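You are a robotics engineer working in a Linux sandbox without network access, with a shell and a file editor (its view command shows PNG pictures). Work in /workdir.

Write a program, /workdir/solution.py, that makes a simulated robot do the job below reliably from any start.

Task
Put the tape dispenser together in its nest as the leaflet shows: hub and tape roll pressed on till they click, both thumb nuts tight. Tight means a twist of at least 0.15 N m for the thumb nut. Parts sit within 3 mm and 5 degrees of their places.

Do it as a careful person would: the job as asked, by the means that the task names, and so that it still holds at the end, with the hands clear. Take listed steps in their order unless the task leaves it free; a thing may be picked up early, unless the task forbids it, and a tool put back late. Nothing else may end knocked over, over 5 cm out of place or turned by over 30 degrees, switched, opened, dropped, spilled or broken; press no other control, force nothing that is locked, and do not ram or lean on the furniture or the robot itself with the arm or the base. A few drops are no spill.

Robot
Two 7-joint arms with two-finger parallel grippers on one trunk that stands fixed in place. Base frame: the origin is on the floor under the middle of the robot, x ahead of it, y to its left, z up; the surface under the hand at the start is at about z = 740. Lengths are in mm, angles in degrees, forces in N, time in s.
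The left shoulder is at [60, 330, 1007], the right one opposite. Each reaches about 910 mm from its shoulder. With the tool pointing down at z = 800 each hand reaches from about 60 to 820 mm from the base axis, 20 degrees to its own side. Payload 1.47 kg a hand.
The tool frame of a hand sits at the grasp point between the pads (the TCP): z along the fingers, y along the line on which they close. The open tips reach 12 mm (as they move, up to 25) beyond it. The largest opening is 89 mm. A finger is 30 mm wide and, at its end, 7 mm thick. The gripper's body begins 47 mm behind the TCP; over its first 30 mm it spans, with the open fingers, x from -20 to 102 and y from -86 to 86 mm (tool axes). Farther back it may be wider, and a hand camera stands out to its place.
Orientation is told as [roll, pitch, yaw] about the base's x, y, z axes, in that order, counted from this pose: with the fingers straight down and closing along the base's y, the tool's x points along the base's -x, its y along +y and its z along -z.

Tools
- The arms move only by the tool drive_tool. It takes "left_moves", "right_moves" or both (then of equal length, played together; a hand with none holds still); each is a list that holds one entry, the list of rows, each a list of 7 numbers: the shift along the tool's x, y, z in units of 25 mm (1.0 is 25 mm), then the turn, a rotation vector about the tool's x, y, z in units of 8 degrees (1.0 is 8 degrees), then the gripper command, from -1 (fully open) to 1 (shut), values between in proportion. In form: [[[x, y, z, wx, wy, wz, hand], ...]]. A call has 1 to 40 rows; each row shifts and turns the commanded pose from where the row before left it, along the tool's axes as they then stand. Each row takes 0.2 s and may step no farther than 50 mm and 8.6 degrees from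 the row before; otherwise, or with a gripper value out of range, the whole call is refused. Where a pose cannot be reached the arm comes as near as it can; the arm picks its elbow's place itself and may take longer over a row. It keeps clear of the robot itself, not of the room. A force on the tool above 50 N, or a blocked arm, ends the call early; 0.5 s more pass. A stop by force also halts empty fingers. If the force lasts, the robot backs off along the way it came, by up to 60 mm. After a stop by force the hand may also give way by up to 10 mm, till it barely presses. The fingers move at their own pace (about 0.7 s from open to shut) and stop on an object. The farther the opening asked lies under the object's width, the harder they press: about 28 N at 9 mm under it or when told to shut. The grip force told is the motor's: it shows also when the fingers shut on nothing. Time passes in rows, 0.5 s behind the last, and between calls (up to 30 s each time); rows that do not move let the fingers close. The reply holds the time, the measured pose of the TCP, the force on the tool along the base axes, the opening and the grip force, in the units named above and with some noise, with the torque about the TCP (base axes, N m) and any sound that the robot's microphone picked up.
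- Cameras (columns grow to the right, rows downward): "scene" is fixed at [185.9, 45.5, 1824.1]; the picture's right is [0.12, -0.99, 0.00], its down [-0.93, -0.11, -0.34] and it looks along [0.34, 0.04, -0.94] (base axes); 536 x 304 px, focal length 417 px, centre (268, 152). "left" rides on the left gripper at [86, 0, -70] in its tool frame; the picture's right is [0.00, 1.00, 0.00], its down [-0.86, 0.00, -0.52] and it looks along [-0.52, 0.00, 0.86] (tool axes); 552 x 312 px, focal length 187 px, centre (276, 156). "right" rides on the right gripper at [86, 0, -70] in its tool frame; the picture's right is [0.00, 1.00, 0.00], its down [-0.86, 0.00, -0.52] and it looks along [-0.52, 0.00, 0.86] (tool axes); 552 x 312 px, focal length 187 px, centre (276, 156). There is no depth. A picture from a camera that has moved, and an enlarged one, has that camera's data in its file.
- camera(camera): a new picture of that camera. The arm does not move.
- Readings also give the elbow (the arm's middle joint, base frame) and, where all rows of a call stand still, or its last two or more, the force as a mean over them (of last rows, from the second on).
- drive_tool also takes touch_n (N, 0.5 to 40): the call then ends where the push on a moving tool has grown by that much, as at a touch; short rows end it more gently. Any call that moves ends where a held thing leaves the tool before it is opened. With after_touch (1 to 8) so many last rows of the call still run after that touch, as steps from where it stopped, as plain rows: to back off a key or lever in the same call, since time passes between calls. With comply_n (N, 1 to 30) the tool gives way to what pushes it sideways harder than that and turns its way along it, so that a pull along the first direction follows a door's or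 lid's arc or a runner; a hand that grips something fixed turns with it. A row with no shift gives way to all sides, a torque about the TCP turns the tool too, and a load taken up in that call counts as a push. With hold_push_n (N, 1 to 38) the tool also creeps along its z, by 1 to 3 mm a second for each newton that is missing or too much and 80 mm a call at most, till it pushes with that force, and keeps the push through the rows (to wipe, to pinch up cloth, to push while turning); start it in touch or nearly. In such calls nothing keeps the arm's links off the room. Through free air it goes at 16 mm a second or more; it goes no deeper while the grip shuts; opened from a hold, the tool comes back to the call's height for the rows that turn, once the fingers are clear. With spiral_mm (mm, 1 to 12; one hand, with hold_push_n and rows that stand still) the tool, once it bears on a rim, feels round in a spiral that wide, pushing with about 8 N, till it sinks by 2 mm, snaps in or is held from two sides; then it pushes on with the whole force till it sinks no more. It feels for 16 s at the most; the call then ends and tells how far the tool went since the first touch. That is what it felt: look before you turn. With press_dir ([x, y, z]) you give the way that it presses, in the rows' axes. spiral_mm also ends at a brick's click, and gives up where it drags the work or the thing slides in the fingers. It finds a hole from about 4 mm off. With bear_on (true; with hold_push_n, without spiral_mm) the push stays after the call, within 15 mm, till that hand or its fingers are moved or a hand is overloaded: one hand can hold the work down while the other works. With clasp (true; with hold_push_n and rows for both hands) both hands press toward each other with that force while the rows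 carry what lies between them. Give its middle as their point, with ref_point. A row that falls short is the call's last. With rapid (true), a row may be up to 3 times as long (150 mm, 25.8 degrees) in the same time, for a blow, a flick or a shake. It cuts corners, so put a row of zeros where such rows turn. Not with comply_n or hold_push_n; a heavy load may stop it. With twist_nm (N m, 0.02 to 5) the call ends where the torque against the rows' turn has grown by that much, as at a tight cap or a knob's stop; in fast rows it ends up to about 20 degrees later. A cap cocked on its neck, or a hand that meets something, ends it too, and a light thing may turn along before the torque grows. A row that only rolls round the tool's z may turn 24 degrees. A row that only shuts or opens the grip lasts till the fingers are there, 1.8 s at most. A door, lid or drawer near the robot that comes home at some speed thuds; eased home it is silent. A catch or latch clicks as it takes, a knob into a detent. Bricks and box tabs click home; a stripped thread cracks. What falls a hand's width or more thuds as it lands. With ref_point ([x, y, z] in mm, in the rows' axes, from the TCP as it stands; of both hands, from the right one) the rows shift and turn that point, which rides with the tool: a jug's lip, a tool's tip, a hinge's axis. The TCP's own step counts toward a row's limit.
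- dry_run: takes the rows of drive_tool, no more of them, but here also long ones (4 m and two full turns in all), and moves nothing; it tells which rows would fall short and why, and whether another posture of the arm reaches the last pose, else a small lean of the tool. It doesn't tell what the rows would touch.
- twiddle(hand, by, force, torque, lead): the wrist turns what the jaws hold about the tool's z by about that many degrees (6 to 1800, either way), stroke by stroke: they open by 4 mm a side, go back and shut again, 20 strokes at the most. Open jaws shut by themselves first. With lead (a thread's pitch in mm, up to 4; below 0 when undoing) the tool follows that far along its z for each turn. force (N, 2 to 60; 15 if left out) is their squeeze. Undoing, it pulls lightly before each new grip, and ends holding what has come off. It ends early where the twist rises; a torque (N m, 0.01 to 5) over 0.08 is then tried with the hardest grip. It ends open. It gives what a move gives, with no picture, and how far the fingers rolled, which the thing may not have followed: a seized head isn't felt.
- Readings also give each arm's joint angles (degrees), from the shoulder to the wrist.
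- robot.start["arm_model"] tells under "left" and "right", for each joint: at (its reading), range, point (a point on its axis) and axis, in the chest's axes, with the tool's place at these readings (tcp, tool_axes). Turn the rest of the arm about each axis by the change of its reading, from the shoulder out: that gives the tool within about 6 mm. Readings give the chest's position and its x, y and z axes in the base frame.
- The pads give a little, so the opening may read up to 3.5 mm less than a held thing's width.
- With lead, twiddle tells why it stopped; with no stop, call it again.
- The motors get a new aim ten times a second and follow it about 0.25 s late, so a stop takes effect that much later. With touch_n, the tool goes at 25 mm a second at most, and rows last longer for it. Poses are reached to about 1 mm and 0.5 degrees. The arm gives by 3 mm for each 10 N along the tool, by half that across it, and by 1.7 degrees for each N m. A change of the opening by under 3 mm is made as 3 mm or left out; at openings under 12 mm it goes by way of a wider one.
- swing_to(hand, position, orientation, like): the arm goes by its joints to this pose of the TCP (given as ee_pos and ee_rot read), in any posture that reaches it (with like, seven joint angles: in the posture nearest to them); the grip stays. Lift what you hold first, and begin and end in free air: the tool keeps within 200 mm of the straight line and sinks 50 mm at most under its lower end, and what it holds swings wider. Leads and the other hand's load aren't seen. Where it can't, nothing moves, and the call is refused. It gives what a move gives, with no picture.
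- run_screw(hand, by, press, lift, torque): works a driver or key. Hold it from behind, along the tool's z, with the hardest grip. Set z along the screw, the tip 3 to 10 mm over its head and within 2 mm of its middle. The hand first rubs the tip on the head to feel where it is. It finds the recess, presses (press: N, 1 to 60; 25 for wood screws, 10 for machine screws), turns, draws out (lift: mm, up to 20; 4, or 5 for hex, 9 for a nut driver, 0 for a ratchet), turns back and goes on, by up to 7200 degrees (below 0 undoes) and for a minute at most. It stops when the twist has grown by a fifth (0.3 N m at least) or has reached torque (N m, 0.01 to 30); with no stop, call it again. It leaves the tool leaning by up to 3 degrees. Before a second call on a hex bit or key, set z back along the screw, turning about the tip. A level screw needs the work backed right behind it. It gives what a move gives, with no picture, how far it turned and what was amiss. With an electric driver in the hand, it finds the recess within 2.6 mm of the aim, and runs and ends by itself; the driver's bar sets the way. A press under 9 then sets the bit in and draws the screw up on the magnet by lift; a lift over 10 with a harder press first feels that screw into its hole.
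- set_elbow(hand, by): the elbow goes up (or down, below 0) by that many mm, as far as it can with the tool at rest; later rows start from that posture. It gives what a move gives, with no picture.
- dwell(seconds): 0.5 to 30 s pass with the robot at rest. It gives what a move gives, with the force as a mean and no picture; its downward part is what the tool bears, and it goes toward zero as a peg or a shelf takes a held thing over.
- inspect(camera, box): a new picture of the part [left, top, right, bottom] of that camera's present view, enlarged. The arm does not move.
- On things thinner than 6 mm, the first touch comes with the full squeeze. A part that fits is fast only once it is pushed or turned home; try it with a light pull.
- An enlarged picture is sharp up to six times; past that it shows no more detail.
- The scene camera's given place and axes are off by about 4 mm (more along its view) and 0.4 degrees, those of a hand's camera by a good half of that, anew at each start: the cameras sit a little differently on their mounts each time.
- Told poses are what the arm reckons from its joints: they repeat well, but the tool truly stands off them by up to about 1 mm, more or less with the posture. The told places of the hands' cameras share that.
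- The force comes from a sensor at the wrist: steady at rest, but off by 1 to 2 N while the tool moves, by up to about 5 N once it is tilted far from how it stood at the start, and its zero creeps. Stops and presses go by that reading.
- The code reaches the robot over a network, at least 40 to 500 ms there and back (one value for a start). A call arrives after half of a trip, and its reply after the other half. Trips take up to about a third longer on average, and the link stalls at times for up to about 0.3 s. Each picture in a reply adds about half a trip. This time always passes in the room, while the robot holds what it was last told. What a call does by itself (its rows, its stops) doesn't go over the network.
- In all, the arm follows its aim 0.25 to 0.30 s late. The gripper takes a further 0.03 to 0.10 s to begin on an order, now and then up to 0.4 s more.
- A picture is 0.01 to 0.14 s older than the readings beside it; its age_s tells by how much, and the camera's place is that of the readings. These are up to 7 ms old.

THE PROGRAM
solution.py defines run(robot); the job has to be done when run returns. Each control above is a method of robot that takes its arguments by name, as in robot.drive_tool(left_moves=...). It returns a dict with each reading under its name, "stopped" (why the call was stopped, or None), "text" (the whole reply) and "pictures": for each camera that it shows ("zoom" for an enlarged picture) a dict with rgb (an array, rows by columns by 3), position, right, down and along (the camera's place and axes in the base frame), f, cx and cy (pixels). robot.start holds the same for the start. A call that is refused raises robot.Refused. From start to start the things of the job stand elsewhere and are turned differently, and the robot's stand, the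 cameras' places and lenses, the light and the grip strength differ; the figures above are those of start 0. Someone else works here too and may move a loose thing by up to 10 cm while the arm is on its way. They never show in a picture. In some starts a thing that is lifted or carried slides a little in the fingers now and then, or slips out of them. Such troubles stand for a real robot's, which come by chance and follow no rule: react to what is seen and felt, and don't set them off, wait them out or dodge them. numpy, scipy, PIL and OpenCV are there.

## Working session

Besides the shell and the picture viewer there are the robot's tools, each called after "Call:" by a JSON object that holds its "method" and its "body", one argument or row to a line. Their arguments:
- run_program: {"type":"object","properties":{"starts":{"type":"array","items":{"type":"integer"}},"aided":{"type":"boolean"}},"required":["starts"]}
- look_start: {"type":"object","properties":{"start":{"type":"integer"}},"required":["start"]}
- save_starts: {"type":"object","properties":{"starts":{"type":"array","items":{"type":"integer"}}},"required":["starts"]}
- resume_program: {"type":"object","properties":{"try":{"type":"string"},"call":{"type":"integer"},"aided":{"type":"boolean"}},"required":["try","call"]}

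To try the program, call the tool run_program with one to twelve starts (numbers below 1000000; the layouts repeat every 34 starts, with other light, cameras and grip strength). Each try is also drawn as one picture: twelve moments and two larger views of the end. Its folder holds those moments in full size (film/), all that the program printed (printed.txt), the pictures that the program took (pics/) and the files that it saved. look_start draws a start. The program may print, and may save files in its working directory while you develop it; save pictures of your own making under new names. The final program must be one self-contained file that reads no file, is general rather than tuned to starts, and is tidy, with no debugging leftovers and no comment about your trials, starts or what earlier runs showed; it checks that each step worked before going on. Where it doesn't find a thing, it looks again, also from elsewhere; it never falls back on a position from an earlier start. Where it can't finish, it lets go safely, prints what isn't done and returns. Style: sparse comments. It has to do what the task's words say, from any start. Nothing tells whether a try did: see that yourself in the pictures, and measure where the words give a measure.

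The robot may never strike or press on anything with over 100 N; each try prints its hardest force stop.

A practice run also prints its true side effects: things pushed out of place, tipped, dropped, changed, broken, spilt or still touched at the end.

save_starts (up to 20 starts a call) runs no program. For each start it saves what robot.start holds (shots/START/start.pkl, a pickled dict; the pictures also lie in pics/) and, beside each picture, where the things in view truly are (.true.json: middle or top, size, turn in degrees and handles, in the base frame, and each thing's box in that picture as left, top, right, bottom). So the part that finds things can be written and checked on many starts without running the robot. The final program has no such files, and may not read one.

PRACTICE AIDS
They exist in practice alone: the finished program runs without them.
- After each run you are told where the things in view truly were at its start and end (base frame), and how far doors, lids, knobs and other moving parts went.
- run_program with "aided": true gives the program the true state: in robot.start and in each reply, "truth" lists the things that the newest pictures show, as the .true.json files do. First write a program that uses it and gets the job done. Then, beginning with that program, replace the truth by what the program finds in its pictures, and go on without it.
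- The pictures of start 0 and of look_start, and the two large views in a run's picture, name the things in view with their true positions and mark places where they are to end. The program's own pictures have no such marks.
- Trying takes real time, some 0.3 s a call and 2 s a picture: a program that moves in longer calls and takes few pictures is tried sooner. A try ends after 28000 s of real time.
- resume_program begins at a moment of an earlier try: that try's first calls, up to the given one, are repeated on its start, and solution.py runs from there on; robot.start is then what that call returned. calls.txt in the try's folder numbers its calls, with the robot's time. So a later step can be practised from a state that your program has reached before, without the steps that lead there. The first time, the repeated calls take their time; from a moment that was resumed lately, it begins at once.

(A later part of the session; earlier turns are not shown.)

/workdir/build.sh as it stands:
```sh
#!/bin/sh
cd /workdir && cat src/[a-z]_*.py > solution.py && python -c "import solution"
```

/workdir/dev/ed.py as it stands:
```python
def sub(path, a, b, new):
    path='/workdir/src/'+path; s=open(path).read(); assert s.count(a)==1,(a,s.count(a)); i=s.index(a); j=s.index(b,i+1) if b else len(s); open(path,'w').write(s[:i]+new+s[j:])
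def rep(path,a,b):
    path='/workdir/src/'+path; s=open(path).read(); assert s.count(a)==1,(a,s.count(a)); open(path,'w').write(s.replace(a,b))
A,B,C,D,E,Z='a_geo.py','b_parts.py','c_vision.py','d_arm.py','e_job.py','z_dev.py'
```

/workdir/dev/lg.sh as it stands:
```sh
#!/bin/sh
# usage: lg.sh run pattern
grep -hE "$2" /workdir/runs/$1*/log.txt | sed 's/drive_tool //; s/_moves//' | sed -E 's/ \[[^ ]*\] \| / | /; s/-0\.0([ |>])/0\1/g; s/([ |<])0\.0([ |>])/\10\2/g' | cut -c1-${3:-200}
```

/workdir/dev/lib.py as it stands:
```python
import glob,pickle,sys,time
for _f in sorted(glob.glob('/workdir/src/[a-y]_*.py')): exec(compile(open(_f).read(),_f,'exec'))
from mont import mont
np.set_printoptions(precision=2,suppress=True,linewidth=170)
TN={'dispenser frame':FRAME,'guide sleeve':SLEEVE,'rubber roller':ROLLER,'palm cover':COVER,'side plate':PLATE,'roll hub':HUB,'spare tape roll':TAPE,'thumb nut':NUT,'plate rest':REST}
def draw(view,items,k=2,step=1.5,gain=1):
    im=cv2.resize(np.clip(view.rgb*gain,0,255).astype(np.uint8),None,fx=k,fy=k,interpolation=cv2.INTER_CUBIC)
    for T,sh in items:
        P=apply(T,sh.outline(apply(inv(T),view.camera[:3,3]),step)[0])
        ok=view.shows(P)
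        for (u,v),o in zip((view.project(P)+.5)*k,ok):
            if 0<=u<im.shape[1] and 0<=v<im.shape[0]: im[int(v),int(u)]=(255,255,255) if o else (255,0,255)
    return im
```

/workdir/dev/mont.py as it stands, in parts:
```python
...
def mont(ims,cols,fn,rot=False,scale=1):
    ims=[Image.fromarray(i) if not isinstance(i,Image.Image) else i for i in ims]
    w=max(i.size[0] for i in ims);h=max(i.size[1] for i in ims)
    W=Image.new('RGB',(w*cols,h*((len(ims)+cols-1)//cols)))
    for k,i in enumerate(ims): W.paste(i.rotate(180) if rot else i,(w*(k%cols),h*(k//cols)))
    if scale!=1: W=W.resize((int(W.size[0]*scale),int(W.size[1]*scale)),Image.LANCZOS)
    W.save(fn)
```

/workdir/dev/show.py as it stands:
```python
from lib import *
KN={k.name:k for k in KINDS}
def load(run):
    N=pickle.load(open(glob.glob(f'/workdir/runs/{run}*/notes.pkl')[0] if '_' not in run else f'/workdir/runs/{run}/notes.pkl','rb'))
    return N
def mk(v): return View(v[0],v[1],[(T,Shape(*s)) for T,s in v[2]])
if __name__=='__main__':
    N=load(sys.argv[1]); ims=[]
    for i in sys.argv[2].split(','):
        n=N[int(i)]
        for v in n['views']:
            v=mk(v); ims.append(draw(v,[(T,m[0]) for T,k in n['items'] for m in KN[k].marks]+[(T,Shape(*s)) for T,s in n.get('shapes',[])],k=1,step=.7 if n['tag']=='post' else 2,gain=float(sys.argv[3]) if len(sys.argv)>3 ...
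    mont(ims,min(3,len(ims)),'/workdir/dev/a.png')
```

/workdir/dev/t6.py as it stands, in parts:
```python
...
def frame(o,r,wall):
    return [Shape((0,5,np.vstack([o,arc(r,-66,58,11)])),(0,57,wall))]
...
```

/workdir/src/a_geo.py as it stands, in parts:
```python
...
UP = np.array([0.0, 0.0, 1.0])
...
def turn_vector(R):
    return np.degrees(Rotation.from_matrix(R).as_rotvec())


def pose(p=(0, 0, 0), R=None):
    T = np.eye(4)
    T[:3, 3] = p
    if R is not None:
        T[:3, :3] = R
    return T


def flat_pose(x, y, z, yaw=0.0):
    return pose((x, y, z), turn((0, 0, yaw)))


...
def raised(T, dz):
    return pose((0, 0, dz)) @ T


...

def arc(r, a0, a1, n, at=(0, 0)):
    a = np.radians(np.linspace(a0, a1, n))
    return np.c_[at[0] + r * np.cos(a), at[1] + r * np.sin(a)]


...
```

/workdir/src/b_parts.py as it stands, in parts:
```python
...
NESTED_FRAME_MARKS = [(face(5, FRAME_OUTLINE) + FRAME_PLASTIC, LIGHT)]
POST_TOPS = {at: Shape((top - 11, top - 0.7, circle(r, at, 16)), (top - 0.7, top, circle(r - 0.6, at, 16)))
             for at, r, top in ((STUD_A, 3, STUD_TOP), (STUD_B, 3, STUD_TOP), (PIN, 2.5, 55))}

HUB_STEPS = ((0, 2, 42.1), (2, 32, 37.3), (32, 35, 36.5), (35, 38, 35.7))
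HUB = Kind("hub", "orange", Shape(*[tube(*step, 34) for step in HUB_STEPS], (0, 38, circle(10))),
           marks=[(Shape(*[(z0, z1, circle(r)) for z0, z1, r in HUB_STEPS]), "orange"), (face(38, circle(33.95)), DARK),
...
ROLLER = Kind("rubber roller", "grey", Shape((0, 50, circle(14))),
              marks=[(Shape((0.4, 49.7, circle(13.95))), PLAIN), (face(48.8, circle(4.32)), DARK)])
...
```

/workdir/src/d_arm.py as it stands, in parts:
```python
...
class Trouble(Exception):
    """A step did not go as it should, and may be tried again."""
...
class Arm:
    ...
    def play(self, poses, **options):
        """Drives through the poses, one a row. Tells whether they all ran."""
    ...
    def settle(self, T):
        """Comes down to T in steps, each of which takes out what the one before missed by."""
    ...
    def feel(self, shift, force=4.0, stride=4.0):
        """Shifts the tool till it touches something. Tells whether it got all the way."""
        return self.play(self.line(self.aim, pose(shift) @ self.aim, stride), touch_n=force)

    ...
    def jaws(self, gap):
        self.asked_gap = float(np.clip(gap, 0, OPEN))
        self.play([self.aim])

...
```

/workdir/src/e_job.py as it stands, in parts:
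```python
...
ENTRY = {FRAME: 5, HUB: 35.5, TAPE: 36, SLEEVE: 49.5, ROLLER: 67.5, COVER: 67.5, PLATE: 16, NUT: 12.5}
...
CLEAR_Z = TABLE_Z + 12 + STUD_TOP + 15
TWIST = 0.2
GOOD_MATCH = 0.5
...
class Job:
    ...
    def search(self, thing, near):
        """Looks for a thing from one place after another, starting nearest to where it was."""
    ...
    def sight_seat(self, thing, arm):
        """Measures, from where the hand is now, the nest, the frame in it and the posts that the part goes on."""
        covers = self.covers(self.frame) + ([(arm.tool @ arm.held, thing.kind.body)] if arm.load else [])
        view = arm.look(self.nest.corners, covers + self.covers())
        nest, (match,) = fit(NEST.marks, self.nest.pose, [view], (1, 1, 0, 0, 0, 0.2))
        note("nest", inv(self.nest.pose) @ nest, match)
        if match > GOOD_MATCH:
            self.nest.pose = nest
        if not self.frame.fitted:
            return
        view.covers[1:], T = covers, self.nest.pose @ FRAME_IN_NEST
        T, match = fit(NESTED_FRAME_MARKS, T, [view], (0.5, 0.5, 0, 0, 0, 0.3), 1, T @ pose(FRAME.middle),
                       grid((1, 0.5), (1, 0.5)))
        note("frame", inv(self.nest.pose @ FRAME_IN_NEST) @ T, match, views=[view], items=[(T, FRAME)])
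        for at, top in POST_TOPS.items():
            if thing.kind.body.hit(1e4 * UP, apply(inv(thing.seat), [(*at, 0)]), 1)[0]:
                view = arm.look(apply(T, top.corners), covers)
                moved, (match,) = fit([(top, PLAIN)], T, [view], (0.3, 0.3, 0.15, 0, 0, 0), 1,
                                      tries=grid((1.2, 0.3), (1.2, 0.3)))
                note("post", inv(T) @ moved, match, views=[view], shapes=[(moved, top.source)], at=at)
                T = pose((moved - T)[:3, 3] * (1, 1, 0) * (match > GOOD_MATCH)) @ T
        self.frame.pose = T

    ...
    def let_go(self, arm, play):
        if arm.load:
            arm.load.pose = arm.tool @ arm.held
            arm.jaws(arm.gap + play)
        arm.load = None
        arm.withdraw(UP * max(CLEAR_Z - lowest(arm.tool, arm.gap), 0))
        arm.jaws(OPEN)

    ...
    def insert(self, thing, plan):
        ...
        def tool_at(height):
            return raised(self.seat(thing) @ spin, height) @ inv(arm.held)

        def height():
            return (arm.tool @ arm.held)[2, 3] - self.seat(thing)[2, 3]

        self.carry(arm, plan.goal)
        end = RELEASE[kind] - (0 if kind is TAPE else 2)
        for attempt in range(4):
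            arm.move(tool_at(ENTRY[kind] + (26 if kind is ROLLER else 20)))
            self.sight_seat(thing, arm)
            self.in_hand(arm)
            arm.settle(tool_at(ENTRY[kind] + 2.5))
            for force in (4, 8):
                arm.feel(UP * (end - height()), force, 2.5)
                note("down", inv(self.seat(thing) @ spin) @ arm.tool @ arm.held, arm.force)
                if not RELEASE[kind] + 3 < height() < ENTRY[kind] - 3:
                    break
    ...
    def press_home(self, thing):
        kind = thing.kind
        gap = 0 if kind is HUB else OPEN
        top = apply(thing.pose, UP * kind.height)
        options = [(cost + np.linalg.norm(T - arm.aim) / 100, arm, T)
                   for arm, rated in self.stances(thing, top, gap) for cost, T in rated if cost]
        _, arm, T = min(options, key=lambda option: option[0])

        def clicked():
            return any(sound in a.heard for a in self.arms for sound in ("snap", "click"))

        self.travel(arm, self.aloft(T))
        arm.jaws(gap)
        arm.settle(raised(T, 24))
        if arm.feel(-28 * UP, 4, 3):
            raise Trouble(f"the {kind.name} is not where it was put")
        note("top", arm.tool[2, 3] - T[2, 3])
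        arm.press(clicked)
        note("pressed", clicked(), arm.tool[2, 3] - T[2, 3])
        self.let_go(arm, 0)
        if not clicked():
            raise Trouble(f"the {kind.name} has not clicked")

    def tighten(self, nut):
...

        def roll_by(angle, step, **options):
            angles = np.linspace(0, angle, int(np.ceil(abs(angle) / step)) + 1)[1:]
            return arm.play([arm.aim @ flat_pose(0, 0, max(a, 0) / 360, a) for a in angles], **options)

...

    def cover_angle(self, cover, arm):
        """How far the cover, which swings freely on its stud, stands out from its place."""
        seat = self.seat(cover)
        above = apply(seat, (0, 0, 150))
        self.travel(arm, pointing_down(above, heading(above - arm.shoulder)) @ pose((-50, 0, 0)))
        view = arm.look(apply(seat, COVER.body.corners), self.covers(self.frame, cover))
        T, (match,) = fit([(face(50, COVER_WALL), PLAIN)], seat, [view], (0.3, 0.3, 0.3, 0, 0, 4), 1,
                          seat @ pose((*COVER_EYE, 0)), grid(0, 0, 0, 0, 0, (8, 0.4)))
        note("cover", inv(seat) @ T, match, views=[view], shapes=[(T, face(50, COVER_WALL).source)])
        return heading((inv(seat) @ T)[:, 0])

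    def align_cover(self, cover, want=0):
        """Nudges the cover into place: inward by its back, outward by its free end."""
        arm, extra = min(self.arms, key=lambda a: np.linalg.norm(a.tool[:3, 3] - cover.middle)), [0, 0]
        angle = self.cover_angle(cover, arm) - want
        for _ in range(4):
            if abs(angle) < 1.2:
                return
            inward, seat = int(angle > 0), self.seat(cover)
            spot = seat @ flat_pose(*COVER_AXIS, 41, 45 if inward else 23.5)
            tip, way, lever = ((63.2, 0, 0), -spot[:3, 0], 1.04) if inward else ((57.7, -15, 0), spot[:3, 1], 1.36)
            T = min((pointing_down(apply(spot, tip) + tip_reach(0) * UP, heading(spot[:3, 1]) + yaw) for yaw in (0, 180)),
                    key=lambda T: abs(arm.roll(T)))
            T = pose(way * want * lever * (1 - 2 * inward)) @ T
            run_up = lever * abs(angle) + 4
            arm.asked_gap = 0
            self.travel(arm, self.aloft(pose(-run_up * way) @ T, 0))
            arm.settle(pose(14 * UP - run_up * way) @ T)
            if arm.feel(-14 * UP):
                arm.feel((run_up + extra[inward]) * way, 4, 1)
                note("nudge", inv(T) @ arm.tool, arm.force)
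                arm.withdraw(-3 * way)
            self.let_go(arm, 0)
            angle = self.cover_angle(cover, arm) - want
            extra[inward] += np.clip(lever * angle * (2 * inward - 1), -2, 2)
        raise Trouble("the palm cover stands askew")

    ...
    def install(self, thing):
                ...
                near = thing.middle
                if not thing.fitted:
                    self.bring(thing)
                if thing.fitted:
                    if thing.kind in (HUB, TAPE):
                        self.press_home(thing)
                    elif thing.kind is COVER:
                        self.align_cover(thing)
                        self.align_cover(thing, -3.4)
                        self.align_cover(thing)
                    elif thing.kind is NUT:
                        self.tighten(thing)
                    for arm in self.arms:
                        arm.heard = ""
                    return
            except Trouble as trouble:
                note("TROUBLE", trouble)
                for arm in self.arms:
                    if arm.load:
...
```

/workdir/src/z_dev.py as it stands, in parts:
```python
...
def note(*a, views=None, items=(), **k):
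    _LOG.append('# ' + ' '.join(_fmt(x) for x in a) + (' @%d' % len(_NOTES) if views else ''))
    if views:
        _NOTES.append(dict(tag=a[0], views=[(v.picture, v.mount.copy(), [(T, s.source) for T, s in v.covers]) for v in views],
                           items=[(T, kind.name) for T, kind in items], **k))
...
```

```bash
cd /workdir/dev && python - <<'EOF'
from ed import *
sub(B,'POST_TOPS =','\nHUB_STEPS','')
sub(E,'        for at, top in POST_TOPS.items():','        self.frame.pose = T','')
rep(E,'the nest, the frame in it and the posts that the part goes on.','the nest and the frame in it.')
rep(E,'tool_at(ENTRY[kind] + (26 if kind is ROLLER else 20))','tool_at(ENTRY[kind] + 15)')
rep(E,'arm.feel(-28 * UP, 4, 3)','arm.feel(-32 * UP, 4, 3)')
rep(E,'''                        self.align_cover(thing, -3.4)
                        self.align_cover(thing)
''','')
rep(E,'def align_cover(self, cover, want=0):','def align_cover(self, cover):')
rep(E,'''        angle = self.cover_angle(cover, arm) - want
        for''','''        angle = self.cover_angle(cover, arm)
        for''')
rep(E,'self.cover_angle(cover, arm) - want','self.cover_angle(cover, arm)')
rep(E,'''            T = pose(way * want * lever * (1 - 2 * inward)) @ T
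''','')
rep(E,'(57.7, -15, 0)','(58.4, -15, 0)')
rep(E,'* way, 4, 1)','* way, 8, 1)')
sub(E,'''
        def roll_by(angle, step, **options):''','    def cover_angle','''        first, turned, seated = middle @ flat_pose(0, 0, 0, -stroke / 2), 0, 0

        def twist(angle, step, torque):
            """One stroke. Tells whether it met that torque."""
            nonlocal first, turned
            unloaded = arm.force
            arm.jaws(0)
            free = arm.play([arm.aim @ flat_pose(0, 0, a / 360, a) for a in steps(0, angle, step)], twist_nm=torque)
            angle = turn_vector(first[:3, :3].T @ arm.tool[:3, :3])[2]
            turned += angle
            note("stroke", turned, angle, free, arm.force - unloaded, arm.torque, arm.gap, arm.heard)
            first = pose(0.1 * free * np.clip(arm.force - unloaded, -3, 3) * (1, 1, 0)) @ first
            arm.jaws(gap)
            arm.play([raised(first, max(6 - turned / 360, 0)) @ flat_pose(0, 0, 0, a) for a in steps(angle, 0, 22)])
            return not free

        arm.asked_gap = gap + 2
        arm.settle(raised(first, 20))
        if not arm.feel(-14 * UP):
            raise Trouble("the fingers met something at the thumb nut")
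        while turned < 8 * 360 and seated < 3:
            if twist(stroke, 23 if turned < 5 * 360 else 6, 0.12):
                seated += 1
                for _ in range(3):
                    twist(14, 2, 0.35)
                if twist(30, 2, TIGHT):
                    return self.let_go(arm, 0)
        raise Trouble("the thumb nut does not get tight")

''')
rep(E,'TWIST = 0.2','TIGHT = 0.18')
rep(A,'''def arc(r,''','''def steps(first, last, step):
    return np.linspace(first, last, int(np.ceil(abs(last - first) / step)) + 1)


def arc(r,''')
EOF
cd .. && ./build.sh; cat > dev/sum.py <<'EOF'
import re,sys,glob
for f in sorted(sum([glob.glob(f'/workdir/runs/{a}*/log.txt') for a in sys.argv[1:]],[]),key=lambda f:(f[14:17],int(f[23:-8]))):
    out=''
    for l in open(f):
        a=l.split()
        if l.startswith('# plan'):
            m=re.match(r'# plan (.*?) (relay|flip|) ([\d.]+) (\w+) \S+ ([\d.]+)',l); out+=' '+m[1].split()[-1].upper()+('*' if m[2] else '')+m[4][0]+('%.0f'%float(m[5]) if float(m[5])>1 else '')
        elif l.startswith('# TROUBLE'): out+=' !'+re.sub(r'the |; the comm.*|.* arm was stopped: stopped in row \d+ \(\w+ hand\): ','',l[10:].strip())+'!'
        elif l.startswith('# search'): out+='?'
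        elif l.startswith('# down'): out+='.'
        elif l.startswith('# spiral'): out+='@'
        elif l.startswith('# cover'): out+='(%s)'%re.search(r'(\S+)>',l)[1]
        elif l.startswith('# stroke') and a[4]=='False': out+=' %.0f'%float(a[2])
        elif l.startswith('# in hand'):
            v=[float(x) for x in re.findall(r'-?[\d.]+',l)[:7]]
            if abs(v[2])>2.2 or abs(v[4])>2 or v[6]<0.6: out+='[z%.0f p%.0f m%.1f]'%(v[2],v[4],v[6])
        elif l.startswith('# confirm'):
            v=[float(x) for x in re.findall(r'-?[\d.]+',l)[:7]]
            if v[6]<0.6: out+='[conf%.2f]'%v[6]
        elif re.match(r'\S*(Error|Lost|Trouble|Refused)',l): out+=' ###'+l.strip()[:90]
        if 'heard' in l and 'snap' not in l and l[0]!='#': out+='<%s>'%re.search(r'heard: (\w+)',l)[1]
        if 'passed its limit' in l and l[0]!='#': out+='<FORCE>'
    print(f[14:-8].replace('_start',':'),out)
EOF
```

```text
(no output)
```

Call:
{"method": "run_program", "body": {
  "starts": [34,37,39,40,41,42,43,44,45,46,47,48],
  "aided": true
}}

```text
start 34: the program ran to its end; ended at 859 s after 609 calls; force stops 1, the hardest at 50 N; side effects: none; picture: runs/019_start34/film.png
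truly, at the start (base frame, mm): dispenser frame middle [442.0, 373.0, 776.0], turned 23.0 degrees; guide sleeve middle [660.0, 330.0, 765.0], turned 39.0 degrees; rubber roller middle [737.0, 173.0, 765.0], turned -19.0 degrees; palm cover middle [714.0, -111.0, 765.0], turned -177.0 degrees; side plate middle [755.0, -232.0, 746.0], turned 87.0 degrees; roll hub middle [448.0, 120.0, 759.0], turned 40.0 degrees; spare tape roll middle [507.0, -72.0, 764.0], turned -115.0 degrees; thumb nut middle [607.0, -115.0, 746.0], turned -11.0 degrees; thumb nut middle [607.0, -63.0, 746.0], turned 28.0 degrees; plate rest middle [710.0, -30.0, 747.0], turned -90.0 degrees
truly, at the end (base frame, mm): dispenser frame middle [593.0, 141.0, 788.0], turned -90.0 degrees; guide sleeve middle [545.0, 169.0, 783.0], turned 10.0 degrees; rubber roller middle [556.0, 193.0, 783.0], turned -62.0 degrees; palm cover middle [627.0, 115.0, 783.0], turned -92.0 degrees; side plate middle [594.0, 180.0, 815.0], turned -90.0 degrees; roll hub middle [590.0, 115.0, 777.0], turned 40.0 degrees; spare tape roll middle [590.0, 115.0, 784.0], turned -99.0 degrees; thumb nut middle [557.0, 193.0, 818.0], turned 11.0 degrees; thumb nut middle [631.0, 158.0, 819.0], turned 9.0 degrees

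start 37: the program ran to its end; ended at 863 s after 610 calls; force stops 0; side effects: none; picture: runs/019_start37/film.png
truly, at the start (base frame, mm): dispenser frame middle [398.0, 258.0, 776.0], turned -114.0 degrees; guide sleeve middle [552.0, 180.0, 765.0], turned -32.0 degrees; rubber roller middle [740.0, 52.0, 765.0], turned 108.0 degrees; palm cover middle [632.0, 182.0, 765.0], turned 56.0 degrees; side plate middle [579.0, -212.0, 758.0], turned 102.0 degrees; roll hub middle [513.0, -389.0, 759.0], turned -98.0 degrees; spare tape roll middle [430.0, -65.0, 764.0], turned 40.0 degrees; thumb nut middle [411.0, -187.0, 746.0], turned 99.0 degrees; thumb nut middle [660.0, -141.0, 746.0], turned 76.0 degrees; plate rest middle [616.0, -230.0, 747.0], turned -98.0 degrees
truly, at the end (base frame, mm): dispenser frame middle [593.0, -9.0, 788.0], turned -90.0 degrees; guide sleeve middle [545.0, 18.0, 783.0], turned -49.0 degrees; rubber roller middle [557.0, 42.0, 783.0], turned 3.0 degrees; palm cover middle [626.0, -36.0, 783.0], turned -93.0 degrees; side plate middle [594.0, 31.0, 815.0], turned -90.0 degrees; roll hub middle [590.0, -35.0, 777.0], turned -83.0 degrees; spare tape roll middle [590.0, -35.0, 784.0], turned 39.0 degrees; thumb nut middle [631.0, 8.0, 819.0], turned 103.0 degrees; thumb nut middle [557.0, 43.0, 818.0], turned -1.0 degrees; plate rest middle [616.0, -230.0, 747.0], turned -98.0 degrees

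start 39: the program ran to its end; ended at 1072 s after 601 calls; force stops 0; side effects: none; picture: runs/019_start39/film.png
truly, at the start (base frame, mm): dispenser frame middle [520.0, 271.0, 776.0], turned -34.0 degrees; guide sleeve middle [734.0, 177.0, 765.0], turned 175.0 degrees; rubber roller middle [733.0, 302.0, 765.0], turned 75.0 degrees; palm cover middle [709.0, 6.0, 765.0], turned 119.0 degrees; side plate middle [719.0, -212.0, 757.0], turned 68.0 degrees; roll hub middle [444.0, 93.0, 759.0], turned 74.0 degrees; spare tape roll middle [480.0, -321.0, 764.0], turned 106.0 degrees; thumb nut middle [548.0, -203.0, 746.0], turned 177.0 degrees; thumb nut middle [664.0, -310.0, 746.0], turned -72.0 degrees; plate rest middle [665.0, -190.0, 747.0], turned -59.0 degrees
truly, at the end (base frame, mm): dispenser frame middle [594.0, 41.0, 788.0], turned -90.0 degrees; guide sleeve middle [546.0, 69.0, 783.0], turned 149.0 degrees; rubber roller middle [557.0, 93.0, 783.0], turned -29.0 degrees; palm cover middle [626.0, 14.0, 783.0], turned -93.0 degrees; side plate middle [594.0, 81.0, 815.0], turned -90.0 degrees; roll hub middle [590.0, 15.0, 777.0], turned 73.0 degrees; spare tape roll middle [590.0, 15.0, 784.0], turned 136.0 degrees; thumb nut middle [631.0, 58.0, 819.0], turned -158.0 degrees; thumb nut middle [557.0, 93.0, 818.0], turned -88.0 degrees

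start 40: the program ran to its end; ended at 1122 s after 644 calls; force stops 0; side effects: none; picture: runs/019_start40/film.png
truly, at the start (base frame, mm): dispenser frame middle [536.0, 366.0, 776.0], turned -23.0 degrees; guide sleeve middle [740.0, 43.0, 765.0], turned 64.0 degrees; rubber roller middle [450.0, -9.0, 765.0], turned 177.0 degrees; palm cover middle [709.0, 183.0, 765.0], turned -125.0 degrees; side plate middle [776.0, -253.0, 752.0], turned 41.0 degrees; roll hub middle [341.0, -30.0, 759.0], turned 150.0 degrees; spare tape roll middle [576.0, -303.0, 764.0], turned -28.0 degrees; thumb nut middle [342.0, -218.0, 746.0], turned 39.0 degrees; thumb nut middle [748.0, -264.0, 746.0], turned -109.0 degrees; plate rest middle [710.0, -130.0, 747.0], turned -90.0 degrees
truly, at the end (base frame, mm): dispenser frame middle [593.0, 41.0, 788.0], turned -90.0 degrees; guide sleeve middle [545.0, 69.0, 783.0], turned 108.0 degrees; rubber roller middle [557.0, 93.0, 783.0], turned -152.0 degrees; palm cover middle [626.0, 14.0, 783.0], turned -94.0 degrees; side plate middle [594.0, 80.0, 815.0], turned -90.0 degrees; roll hub middle [590.0, 15.0, 777.0], turned 149.0 degrees; spare tape roll middle [590.0, 15.0, 784.0], turned 15.0 degrees; thumb nut middle [557.0, 93.0, 818.0], turned 12.0 degrees; thumb nut middle [631.0, 58.0, 819.0], turned -92.0 degrees

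start 41: the program ran to its end; ended at 911 s after 628 calls; force stops 0; side effects: none; picture: runs/019_start41/film.png
truly, at the start (base frame, mm): dispenser frame middle [521.0, 251.0, 776.0], turned -4.0 degrees; guide sleeve middle [679.0, 126.0, 765.0], turned -78.0 degrees; rubber roller middle [669.0, 219.0, 765.0], turned -55.0 degrees; palm cover middle [779.0, 165.0, 765.0], turned -103.0 degrees; side plate middle [749.0, 11.0, 754.0], turned -91.0 degrees; roll hub middle [479.0, 69.0, 759.0], turned -67.0 degrees; spare tape roll middle [495.0, -259.0, 764.0], turned -72.0 degrees; thumb nut middle [564.0, -153.0, 746.0], turned -25.0 degrees; thumb nut middle [684.0, -197.0, 746.0], turned 74.0 degrees
truly, at the end (base frame, mm): dispenser frame middle [643.0, -9.0, 788.0], turned -90.0 degrees; rubber roller middle [607.0, 43.0, 783.0], turned -144.0 degrees; palm cover middle [676.0, -36.0, 783.0], turned -93.0 degrees; side plate middle [644.0, 31.0, 815.0], turned -90.0 degrees; roll hub middle [640.0, -35.0, 777.0], turned -97.0 degrees; spare tape roll middle [640.0, -35.0, 784.0], turned -58.0 degrees; thumb nut middle [607.0, 43.0, 818.0], turned 11.0 degrees; thumb nut middle [681.0, 7.0, 819.0], turned 21.0 degrees

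start 42: the program ran to its end; ended at 1079 s after 618 calls; force stops 0; side effects: none; picture: runs/019_start42/film.png
truly, at the start (base frame, mm): dispenser frame middle [655.0, 170.0, 776.0], turned -179.0 degrees; guide sleeve middle [461.0, 24.0, 765.0], turned -127.0 degrees; rubber roller middle [641.0, 292.0, 765.0], turned 177.0 degrees; palm cover middle [496.0, 124.0, 765.0], turned 178.0 degrees; side plate middle [497.0, -67.0, 753.0], turned 46.0 degrees; roll hub middle [578.0, -251.0, 759.0], turned 177.0 degrees; spare tape roll middle [453.0, -327.0, 764.0], turned 108.0 degrees; thumb nut middle [443.0, -200.0, 746.0], turned -159.0 degrees; thumb nut middle [815.0, -326.0, 746.0], turned -27.0 degrees
truly, at the end (base frame, mm): dispenser frame middle [593.0, -59.0, 788.0], turned -90.0 degrees; guide sleeve middle [546.0, -31.0, 783.0], turned -124.0 degrees; rubber roller middle [557.0, -7.0, 783.0], turned 70.0 degrees; palm cover middle [626.0, -86.0, 783.0], turned -93.0 degrees; side plate middle [594.0, -19.0, 815.0], turned -90.0 degrees; roll hub middle [590.0, -85.0, 777.0], turned 177.0 degrees; spare tape roll middle [590.0, -85.0, 784.0], turned 122.0 degrees; thumb nut middle [631.0, -42.0, 819.0], turned -136.0 degrees; thumb nut middle [557.0, -7.0, 818.0], turned -46.0 degrees

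start 43: the program ran to its end; ended at 1198 s after 661 calls; force stops 1, the hardest at 50 N; side effects: none; picture: runs/019_start43/film.png
truly, at the start (base frame, mm): dispenser frame middle [384.0, 275.0, 776.0], turned 100.0 degrees; guide sleeve middle [726.0, 101.0, 765.0], turned -21.0 degrees; rubber roller middle [703.0, 276.0, 765.0], turned 168.0 degrees; palm cover middle [613.0, 504.0, 765.0], turned 134.0 degrees; side plate middle [678.0, -185.0, 746.0], turned 142.0 degrees; roll hub middle [406.0, 101.0, 759.0], turned 135.0 degrees; spare tape roll middle [464.0, -234.0, 764.0], turned -9.0 degrees; thumb nut middle [497.0, 102.0, 746.0], turned -166.0 degrees; thumb nut middle [737.0, 43.0, 746.0], turned -126.0 degrees; plate rest middle [710.0, -30.0, 747.0], turned -90.0 degrees
truly, at the end (base frame, mm): dispenser frame middle [593.0, 140.0, 788.0], turned -90.0 degrees; guide sleeve middle [546.0, 168.0, 783.0], turned 30.0 degrees; rubber roller middle [558.0, 193.0, 783.0], turned 61.0 degrees; palm cover middle [627.0, 114.0, 783.0], turned -92.0 degrees; side plate middle [594.0, 180.0, 815.0], turned -90.0 degrees; roll hub middle [590.0, 114.0, 777.0], turned 136.0 degrees; spare tape roll middle [590.0, 114.0, 784.0], turned 22.0 degrees; thumb nut middle [631.0, 157.0, 819.0], turned 146.0 degrees; thumb nut middle [557.0, 192.0, 818.0], turned -121.0 degrees

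start 44: the program ran to its end; ended at 968 s after 579 calls; force stops 0; side effects: none; picture: runs/019_start44/film.png
truly, at the start (base frame, mm): dispenser frame middle [416.0, 262.0, 776.0], turned -143.0 degrees; guide sleeve middle [556.0, 239.0, 765.0], turned 126.0 degrees; rubber roller middle [731.0, 214.0, 765.0], turned -168.0 degrees; palm cover middle [726.0, 89.0, 765.0], turned 161.0 degrees; side plate middle [364.0, -199.0, 746.0], turned 56.0 degrees; roll hub middle [495.0, -119.0, 759.0], turned 26.0 degrees; spare tape roll middle [584.0, -340.0, 764.0], turned 0.0 degrees; thumb nut middle [748.0, -318.0, 746.0], turned 178.0 degrees; thumb nut middle [598.0, -257.0, 746.0], turned -106.0 degrees
truly, at the end (base frame, mm): dispenser frame middle [593.0, 41.0, 788.0], turned -90.0 degrees; rubber roller middle [557.0, 92.0, 783.0], turned 148.0 degrees; palm cover middle [627.0, 14.0, 783.0], turned -93.0 degrees; side plate middle [594.0, 80.0, 815.0], turned -90.0 degrees; roll hub middle [590.0, 15.0, 777.0], turned 41.0 degrees; spare tape roll middle [590.0, 15.0, 784.0], turned 31.0 degrees; thumb nut middle [557.0, 93.0, 818.0], turned 166.0 degrees; thumb nut middle [631.0, 58.0, 819.0], turned -101.0 degrees

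start 45: the program ran to its end; ended at 849 s after 604 calls; force stops 0; side effects: none; picture: runs/019_start45/film.png
truly, at the start (base frame, mm): dispenser frame middle [599.0, 468.0, 776.0], turned 41.0 degrees; guide sleeve middle [516.0, 264.0, 765.0], turned -70.0 degrees; rubber roller middle [388.0, 252.0, 765.0], turned 14.0 degrees; palm cover middle [724.0, 307.0, 765.0], turned 103.0 degrees; side plate middle [596.0, -82.0, 746.0], turned -108.0 degrees; roll hub middle [760.0, -235.0, 759.0], turned -155.0 degrees; spare tape roll middle [459.0, -177.0, 764.0], turned -153.0 degrees; thumb nut middle [458.0, 20.0, 746.0], turned 87.0 degrees; thumb nut middle [731.0, -5.0, 746.0], turned 179.0 degrees; plate rest middle [710.0, -80.0, 747.0], turned -90.0 degrees
truly, at the end (base frame, mm): dispenser frame middle [593.0, 91.0, 788.0], turned -90.0 degrees; guide sleeve middle [545.0, 118.0, 783.0], turned -89.0 degrees; rubber roller middle [557.0, 142.0, 783.0], turned -78.0 degrees; palm cover middle [626.0, 64.0, 783.0], turned -93.0 degrees; side plate middle [594.0, 131.0, 815.0], turned -90.0 degrees; roll hub middle [590.0, 65.0, 777.0], turned -80.0 degrees; spare tape roll middle [590.0, 65.0, 784.0], turned -139.0 degrees; thumb nut middle [631.0, 108.0, 819.0], turned 87.0 degrees; thumb nut middle [557.0, 143.0, 818.0], turned 165.0 degrees

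start 46: the program ran to its end; ended at 901 s after 637 calls; force stops 0; side effects: none; picture: runs/019_start46/film.png
truly, at the start (base frame, mm): dispenser frame middle [494.0, 156.0, 776.0], turned -164.0 degrees; guide sleeve middle [608.0, 168.0, 765.0], turned -22.0 degrees; rubber roller middle [771.0, 219.0, 765.0], turned 156.0 degrees; palm cover middle [735.0, 59.0, 765.0], turned 91.0 degrees; side plate middle [711.0, -286.0, 754.0], turned -134.0 degrees; roll hub middle [612.0, -443.0, 759.0], turned 62.0 degrees; spare tape roll middle [414.0, -484.0, 764.0], turned -85.0 degrees; thumb nut middle [469.0, -272.0, 746.0], turned -102.0 degrees; thumb nut middle [545.0, -272.0, 746.0], turned 157.0 degrees; plate rest middle [710.0, -230.0, 747.0], turned -90.0 degrees
truly, at the end (base frame, mm): dispenser frame middle [593.0, -59.0, 788.0], turned -90.0 degrees; guide sleeve middle [545.0, -31.0, 783.0], turned -35.0 degrees; rubber roller middle [557.0, -7.0, 783.0], turned 51.0 degrees; palm cover middle [626.0, -86.0, 783.0], turned -93.0 degrees; side plate middle [594.0, -19.0, 815.0], turned -89.0 degrees; roll hub middle [590.0, -85.0, 777.0], turned 92.0 degrees; spare tape roll middle [590.0, -85.0, 784.0], turned -38.0 degrees; thumb nut middle [631.0, -42.0, 819.0], turned -157.0 degrees; thumb nut middle [557.0, -8.0, 818.0], turned 148.0 degrees

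start 47: the program ran to its end; ended at 382 s after 246 calls; force stops 0; side effects: none; picture: runs/019_start47/film.png
truly, at the start (base frame, mm): dispenser frame middle [525.0, 398.0, 776.0], turned 108.0 degrees; guide sleeve middle [735.0, 241.0, 765.0], turned 90.0 degrees; rubber roller middle [580.0, 254.0, 765.0], turned 180.0 degrees; palm cover middle [717.0, 134.0, 765.0], turned -123.0 degrees; side plate middle [443.0, 13.0, 746.0], turned 124.0 degrees; roll hub middle [556.0, -167.0, 759.0], turned 65.0 degrees; spare tape roll middle [577.0, -294.0, 764.0], turned -82.0 degrees; thumb nut middle [668.0, -311.0, 746.0], turned -23.0 degrees; thumb nut middle [455.0, -368.0, 746.0], turned -116.0 degrees; plate rest middle [710.0, -130.0, 747.0], turned -90.0 degrees
truly, at the end (base frame, mm): dispenser frame middle [593.0, 41.0, 788.0], turned -90.0 degrees; guide sleeve middle [630.0, 133.0, 758.0], turned 129.0 degrees; rubber roller middle [580.0, 254.0, 765.0], turned 180.0 degrees; palm cover middle [717.0, 134.0, 765.0], turned -123.0 degrees; side plate middle [443.0, 13.0, 746.0], turned 124.0 degrees; roll hub middle [590.0, 15.0, 777.0], turned 94.0 degrees; spare tape roll middle [590.0, 15.0, 784.0], turned -56.0 degrees; thumb nut middle [668.0, -311.0, 746.0], turned -23.0 degrees; thumb nut middle [455.0, -368.0, 746.0], turned -116.0 degrees; plate rest middle [710.0, -130.0, 747.0], turned -90.0 degrees
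solution.py", line 1280, in run
    try: _run(_Spy(robot))
         ~~~~^^^^^^^^^^^^^
  File "solution.py", line 1237, in run
    Job(robot).do()
    ~~~~~~~~~~~~~^^
  File "solution.py", line 1231, in do
    self.install(thing)
    ~~~~~~~~~~~~^^^^^^^
  File "solution.py", line 1199, in install
    self.search(thing, near)
    ~~~~~~~~~~~^^^^^^^^^^^^^
  File "solution.py", line 849, in search
    raise Lost(f"the {thing.kind.name} was not found")
<run_path>.Lost: the guide sleeve was not found

start 48: the program ran to its end; ended at 983 s after 618 calls; force stops 0; side effects: none; picture: runs/019_start48/film.png
truly, at the start (base frame, mm): dispenser frame middle [753.0, 405.0, 776.0], turned -21.0 degrees; guide sleeve middle [601.0, 371.0, 765.0], turned -95.0 degrees; rubber roller middle [677.0, 251.0, 765.0], turned -8.0 degrees; palm cover middle [793.0, 73.0, 765.0], turned -106.0 degrees; side plate middle [738.0, -297.0, 746.0], turned 164.0 degrees; roll hub middle [637.0, -135.0, 759.0], turned 148.0 degrees; spare tape roll middle [511.0, -271.0, 764.0], turned -108.0 degrees; thumb nut middle [523.0, 39.0, 746.0], turned -61.0 degrees; thumb nut middle [476.0, -78.0, 746.0], turned -119.0 degrees
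truly, at the end (base frame, mm): dispenser frame middle [643.0, 91.0, 788.0], turned -90.0 degrees; guide sleeve middle [595.0, 119.0, 783.0], turned -123.0 degrees; rubber roller middle [607.0, 143.0, 783.0], turned -113.0 degrees; palm cover middle [676.0, 64.0, 783.0], turned -94.0 degrees; side plate middle [644.0, 131.0, 815.0], turned -90.0 degrees; roll hub middle [640.0, 65.0, 777.0], turned 178.0 degrees; spare tape roll middle [640.0, 65.0, 784.0], turned -80.0 degrees; thumb nut middle [681.0, 108.0, 819.0], turned -75.0 degrees; thumb nut middle [607.0, 143.0, 818.0], turned -98.0 degrees
```

```bash
cd /workdir && python dev/sum.py 019
```

```text
019:34  FRAMEl. HUBr.<FORCE> ROLLl. SLEEVEl.. ROLLERl.. COVERr10.(1.4)(-0.6) PLATE*r[z-2 p2 m0.9] PLATEl. NUTl. 2176 2179 2181 2182 2184 NUTl. 2155 2197
019:37  FRAMEl. HUBr HUBr. ROLLr. SLEEVEl. ROLLERl10.. COVERl.(1.3)(-0.4) PLATEr[z-0 p-4 m0.7].. NUTr. 2164 2204 NUTl. 2085 2160 2202
019:39  FRAMEl. HUBr. ROLLr. SLEEVEl. ROLLERl..[conf0.58] COVERl.(-0.7) PLATEr10. NUTr. 2184 2194 2203 2213 2217 NUTr..@ 1918 2143 2183 2185
019:40  FRAMEl.[z10 p-0 m0.9]. HUBr. ROLLr<thud> !held thing left tool!? ROLLr. SLEEVEl10. ROLLERr. COVERl.(1.4)(-0.6) PLATE*r20 PLATE*r28 PLATEr...@ NUTr. 2170 2172 2174 2175 2176 NUTr. 2172 2215
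019:41  FRAMEl. HUBr. ROLLr. SLEEVEl. ROLLERl. COVER*l20[z1 p3 m0.9] COVERr..(1.4)(-0.2) PLATEl20 PLATEl28[z-1 p2 m0.8].. NUTl. 2000 2176 2177 2179 2181 2181 NUTr10. 2146 2184 2191
019:42  FRAMEl. HUBr. ROLLr ROLLr. SLEEVEl. ROLLERl... COVERr.(3.4)(0.7) PLATEr. NUTr20.. 2200 2202 2204 2206 2207 NUTr. 1746 2151 2193
019:43  FRAME*l FRAMEl. HUBr.<FORCE> ROLLr !fingers missed tape roll!? ROLLr. SLEEVEl10. ROLLERl.. COVERl.(3.4)(0.6) PLATEr10[z0 p-5 m0.8]. NUTl10.. 2185 2196 2209 2221 2223 NUTl.. 1957 2161 2202
019:44  FRAMEl. HUBr. ROLLr. SLEEVEl. ROLLERl.. COVERl.(0.9) PLATEr.. NUTr. 2187 2227 NUTr. 1482 2161 2203
019:45  FRAMEl. HUBr10. ROLLr. SLEEVEl. ROLLERl. COVERl.(4.7)(-4.3)(0.3) PLATEl.. NUTl10.. 2167 2169 2171 2172 2173 NUTl..@ 2156 2199
019:46  FRAMEl. HUBr. ROLLr. SLEEVEl. ROLLERl10.. COVER*l10 COVERr..(1.1) PLATEr10[z2 p-8 m0.8]. NUTr.. 1978 2173 2213 NUTr..@ 1601 2147 2189
019:47  FRAME*l FRAMEr. HUBr. ROLLr. SLEEVEl !held thing left tool!???????????????????? ###<run_path>.Lost: the guide sleeve was not found
019:48  FRAMEl. HUBr. ROLLr. SLEEVEl. ROLLERl. COVER*r28 COVERl.(0.3) PLATEr10[z1 p-6 m0.8]. NUTl. 2160 2201 NUTl..@ 2096 2170 2212
```

```bash
cd /workdir && for s in 34 40 45 48; do grep -E '^# (cover|plan|nut)|truth palm cover.*783' runs/019_start$s/log.txt | sed -E 's/  truth palm cover \((.*)\.0, (.*)\.0, .*tilt (.*) yaw (.*)\.0/c(\1,\2,t\3,\4)/; s/# plan ([a-z]*) .*/\1/; s/# cover <(.*)\|.* (.*)>.*/M[\1 \2]/; s/# nut.*/TIGHTEN/' | tr '\n' ' '; echo; done; for s in 34 43; do dev/lg.sh 019_start$s '^[0-9]' 150 | grep -B4 -A1 "passed its\|stopped in row.*force on the tool p" ; grep -B4 "passed its limit" runs/019_start$s/log.txt | grep -E '^[0-9]' | sed 's/drive_tool//' | cut -c1-135; done
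```

```text
frame hub tape guide rubber palm c(628,115,t0,-89) M[0.1 1.0 0.0 1.4] c(627,115,t0,-91) c(627,115,t1,-90) M[0.0 -0.5 0.1 -0.6] side side thumb TIGHTEN c(626,115,t0,-91) c(626,115,t0,-92) c(626,115,t1,-92) c(626,115,t1,-93) c(626,115,t0,-93) c(625,115,t0,-93) c(626,116,t1,-93) c(625,115,t1,-93) c(626,116,t0,-93) c(625,116,t0,-93) c(625,115,t0,-94) c(627,116,t0,-92) c(627,115,t0,-92) c(626,114,t0,-93) thumb c(626,114,t0,-94) TIGHTEN c(625,114,t0,-94) c(625,114,t1,-94) c(627,114,t0,-93) 
frame hub tape tape guide rubber palm c(630,14,t0,-88) M[0.0 1.2 0.1 1.4] c(629,15,t0,-89) c(628,15,t0,-89) c(628,15,t0,-90) M[-0.3 -0.5 0.1 -0.6] side side side c(627,15,t0,-90) c(625,15,t0,-93) c(625,15,t1,-93) c(626,14,t0,-94) thumb TIGHTEN c(625,14,t0,-93) c(625,15,t0,-94) c(625,14,t0,-94) c(625,14,t1,-94) c(627,15,t0,-93) c(626,15,t0,-93) c(626,15,t0,-94) thumb TIGHTEN c(626,13,t1,-94) c(626,14,t0,-93) c(626,14,t1,-94) c(625,14,t0,-95) 
frame hub tape guide rubber palm c(630,65,t0,-87) M[0.2 3.4 0.1 4.7] c(625,66,t1,-93) c(625,65,t0,-93) M[0.1 -3.7 0.3 -4.3] c(629,66,t0,-89) M[0.5 -1.0 -0.0 0.3] side c(628,65,t0,-89) thumb c(629,65,t0,-89) TIGHTEN c(628,65,t0,-90) c(628,64,t0,-90) c(628,64,t0,-91) c(627,64,t0,-91) c(627,64,t0,-92) c(627,65,t0,-92) c(626,65,t0,-92) c(627,65,t0,-93) c(626,64,t0,-93) c(626,65,t0,-93) thumb c(627,64,t2,-93) TIGHTEN c(625,64,t0,-94) c(625,65,t0,-94) c(626,65,t0,-94) 
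frame hub tape guide rubber palm c(440,1,t0,0) palm c(679,65,t0,-89) M[1.1 -0.5 -0.1 0.3] side c(679,64,t0,-89) thumb c(678,65,t0,-89) TIGHTEN c(678,64,t0,-89) c(679,64,t0,-90) c(678,65,t0,-90) c(678,65,t0,-91) c(677,65,t0,-90) c(677,65,t0,-91) thumb c(678,66,t0,-91) TIGHTEN c(677,65,t0,-92) c(677,66,t0,-91) c(678,65,t0,-92) c(677,66,t0,-92) c(678,66,t0,-92) c(677,65,t0,-93) c(676,65,t0,-92) c(676,65,t0,-93) c(676,66,t0,-93) c(676,64,t1,-94) c(676,64,t0,-94) c(675,64,t0,-94) c(675,65,t0,-94) 
111  right_moves=5 hold_push_n=14 bear_on=True -> t=168.1 [588.7,115.7,820.2] [0.0,0.2,-139.7] [-0.5,-0.6,14.6] [-0.06,0.08,-0.02] 0.0 
112  right_moves=5 hold_push_n=20 bear_on=True -> t=169.8 [588.4,115.6,820.1] [0.1,0.3,-139.6] [0.3,0.1,19.6] [-0.04,0.12,-0.01] 0.0 [4
113  right_moves=5 hold_push_n=25 bear_on=True -> t=171.6 [588.0,115.2,820.1] [0.2,0.0,-139.6] [-0.3,-0.7,2.1] [0.0,0.05,-0.01] 0.0 [40
132  right_moves=6 hold_push_n=8 bear_on=True -> t=253.9 [589.7,115.6,821.6] [0.0,-0.1,-140.0] [-0.8,-0.1,7.8] [0.07,-0.12,0.0] 0.0 [39
133  right_moves=6 hold_push_n=14 bear_on=True -> t=256.2 [589.6,115.3,821.5] [0.0,0.3,-140.0] [-0.7,0.2,13.6] [0.0,-0.04,0.0] 0.0 [39.
134  right_moves=6 hold_push_n=20 bear_on=True -> t=258.4 [589.7,115.6,821.4] [0.1,0.1,-140.0] [-1.1,-0.9,20.7] [0.06,-0.01,0.0] 0.0 [3
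135  right_moves=5 hold_push_n=25 bear_on=True -> t=259.9 [590.2,115.7,821.3] [0.1,0.1,-140.0] [0.1,-0.1,0.3] [0.07,-0.03,0.0] 0.0 [39.
```

```bash
cd /workdir && for r in 011_start38 019_start40 019_start47; do grep -B2 -A3 "^[0-9].*left the tool" runs/$r/log.txt | sed 's/drive_tool //; s/_moves//; s/; the commanded.*//' | sed -E 's/ \[[^ ]*\] \| / | /' | grep -v "^#" | cut -c1-210; done; grep -h "truth guide" runs/019_start47/log.txt | tail -4;  grep -h "truth spare" runs/019_start40/log.txt | head -7
```

```text
195 right=4 -> t=282.4 [587.1,14.1,817.6] [0.2,0.5,-146.7] [3.7,2.1,12.2] [-0.03,0.18,0.01] 91.3 | heard: snap / stops so far: 2, the hardest at 50 N
  truth spare tape roll (590.0, 15.0, 784.0) tilt 0 yaw -171.0
196 right=5 -> t=283.6 [588.4,15.2,824.6] [0.0,0.0,-146.9] [0.1,0.3,0.8] [-0.04,0.0,-0.01] 76.7 | stops so far: 2, the hardest at 50 N / stopped in row 4 (right hand): the held thing left the tool
197 right=7 -> t=285.7 [588.7,14.9,856.1] [0.0,0.0,-147.2] [0.3,-0.2,-0.1] [0.03,0.05,0.0] 80.4 | stops so far: 2, the hardest at 50 N
198 right=1 -> t=286.7 [588.7,14.9,856.0] [0.0,-0.1,-147.2] [0.3,-0.2,-0.1] [0.03,0.05,0.0] 88.8 | stops so far: 2, the hardest at 50 N
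--
292 right=5 -> t=422.3 [683.1,-417.9,780.2] [0.3,-0.6,124.6] [0.1,0.0,-0.1] [0.01,0.01,0.0] 12.0 | stops so far: 2, the hardest at 50 N
  truth side plate (681.0, -420.0, 758.0) tilt 0 yaw -120.0
293 right=18 -> t=424.2 [672.5,-360.5,870.4] [0.1,-0.6,128.0] [0.5,0.3,-0.1] [-0.04,0.07,0.01] 0.0 | stops so far: 2, the hardest at 50 N / stopped in row 6 (right hand): the held thing left the tool
  truth side plate (676.0, -420.0, 746.0) tilt 0 yaw -124.0
294 left=3 -> t=425.5 [378.7,449.5,1039.2] [0.0,0.0,-179.8] [0.5,0.1,-0.3] [-0.01,0.08,0.01] 88.8 | stops so far: 2, the hardest at 50 N
--
312 right=5 -> t=447.7 [677.5,-417.8,781.2] [0.7,-0.1,120.9] [0.0,0.2,-0.1] [-0.03,-0.01,0.01] 12.0 | stops so far: 2, the hardest at 50 N
  truth side plate (676.0, -420.0, 759.0) tilt 0 yaw -124.0
313 right=18 -> t=450.7 [630.4,-139.5,869.5] [0.4,-0.1,139.9] [0.5,0.5,0.0] [-0.07,0.06,0.0] 0.0 | stops so far: 2, the hardest at 50 N / stopped in row 11 (right hand): the held thing left the tool
  truth side plate (642.0, -189.0, 746.0) tilt 0 yaw -97.0
314 left=3 -> t=451.9 [378.5,449.8,1039.2] [0.0,0.0,-179.8] [0.7,0.0,-0.4] [0.01,0.1,0.0] 88.8 | stops so far: 2, the hardest at 50 N
139 right=5 -> t=243.1 [576.0,-346.1,807.3] [-0.2,0.4,-180.0] [-0.1,-0.1,-2.0] [-0.03,0.0,0.0] 14.1 | 
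  truth spare tape roll (577.0, -303.0, 777.0) tilt 0 yaw -30.0
140 right=14 -> t=245.5 [590.4,-210.2,893.2] [0.0,0.0,-167.5] [-0.2,-0.3,-0.4] [0.04,-0.01,0.0] 0.0 | heard: thud / stopped in row 8 (right hand): the held thing left the tool
  truth spare tape roll (574.0, -262.0, 764.0) tilt 0 yaw -16.0
141 left=3 -> t=247.0 [380.2,450.1,1041.4] [-0.2,0.0,179.7] [0.0,0.4,-0.3] [-0.06,-0.01,0.0] 88.9 | 
193 left=5 -> t=297.4 [735.7,240.9,804.6] [0.3,-0.3,164.7] [0.4,0.0,-0.6] [0.0,0.04,0.0] 12.5 | 
  truth guide sleeve (735.0, 241.0, 777.0) tilt 0 yaw 90.0
194 left=13 -> t=300.1 [556.1,78.1,891.2] [0.1,0.1,151.0] [0.4,-0.4,-0.6] [0.05,0.04,0.0] 0.0 | stopped in row 11 (left hand): the held thing left the tool
  truth guide sleeve (630.0, 133.0, 758.0) tilt 90 yaw 128.0
195 left=1 -> t=301.2 [555.8,77.9,891.4] [0.1,0.1,151.0] [0.4,0.0,-1.0] [0.01,0.04,0.0] 8.2 | 
  truth guide sleeve (735.0, 241.0, 765.0) tilt 0 yaw 90.0
  truth guide sleeve (735.0, 241.0, 777.0) tilt 0 yaw 90.0
  truth guide sleeve (630.0, 133.0, 758.0) tilt 90 yaw 128.0
  truth guide sleeve (630.0, 133.0, 758.0) tilt 90 yaw 129.0
  truth spare tape roll (576.0, -303.0, 764.0) tilt 0 yaw -28.0
  truth spare tape roll (577.0, -303.0, 764.0) tilt 0 yaw -30.0
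  truth spare tape roll (577.0, -303.0, 777.0) tilt 0 yaw -30.0
  truth spare tape roll (574.0, -262.0, 764.0) tilt 0 yaw -16.0
  truth spare tape roll (576.0, -262.0, 764.0) tilt 0 yaw -18.0
  truth spare tape roll (575.0, -263.0, 776.0) tilt 0 yaw -18.0
  truth spare tape roll (590.0, 17.0, 864.0) tilt 0 yaw 12.0
```

```bash
cd /workdir/dev && grep "^# search" ../runs/019_start47/log.txt | head -4 && python - <<'EOF'
from show import *
N=load('019_start47'); ims=[]
for n in [n for n in N if n['tag']=='search'][:6]:
    v=mk(n['views'][0]); ims.append(np.clip(v.rgb,0,255).astype(np.uint8))
mont(ims,3,'/workdir/dev/a.png')
EOF
```

```text
# search guide sleeve 520 0 @18
# search guide sleeve 640 0 @19
# search guide sleeve 520 200 @20
# search guide sleeve 640 200 @21
```

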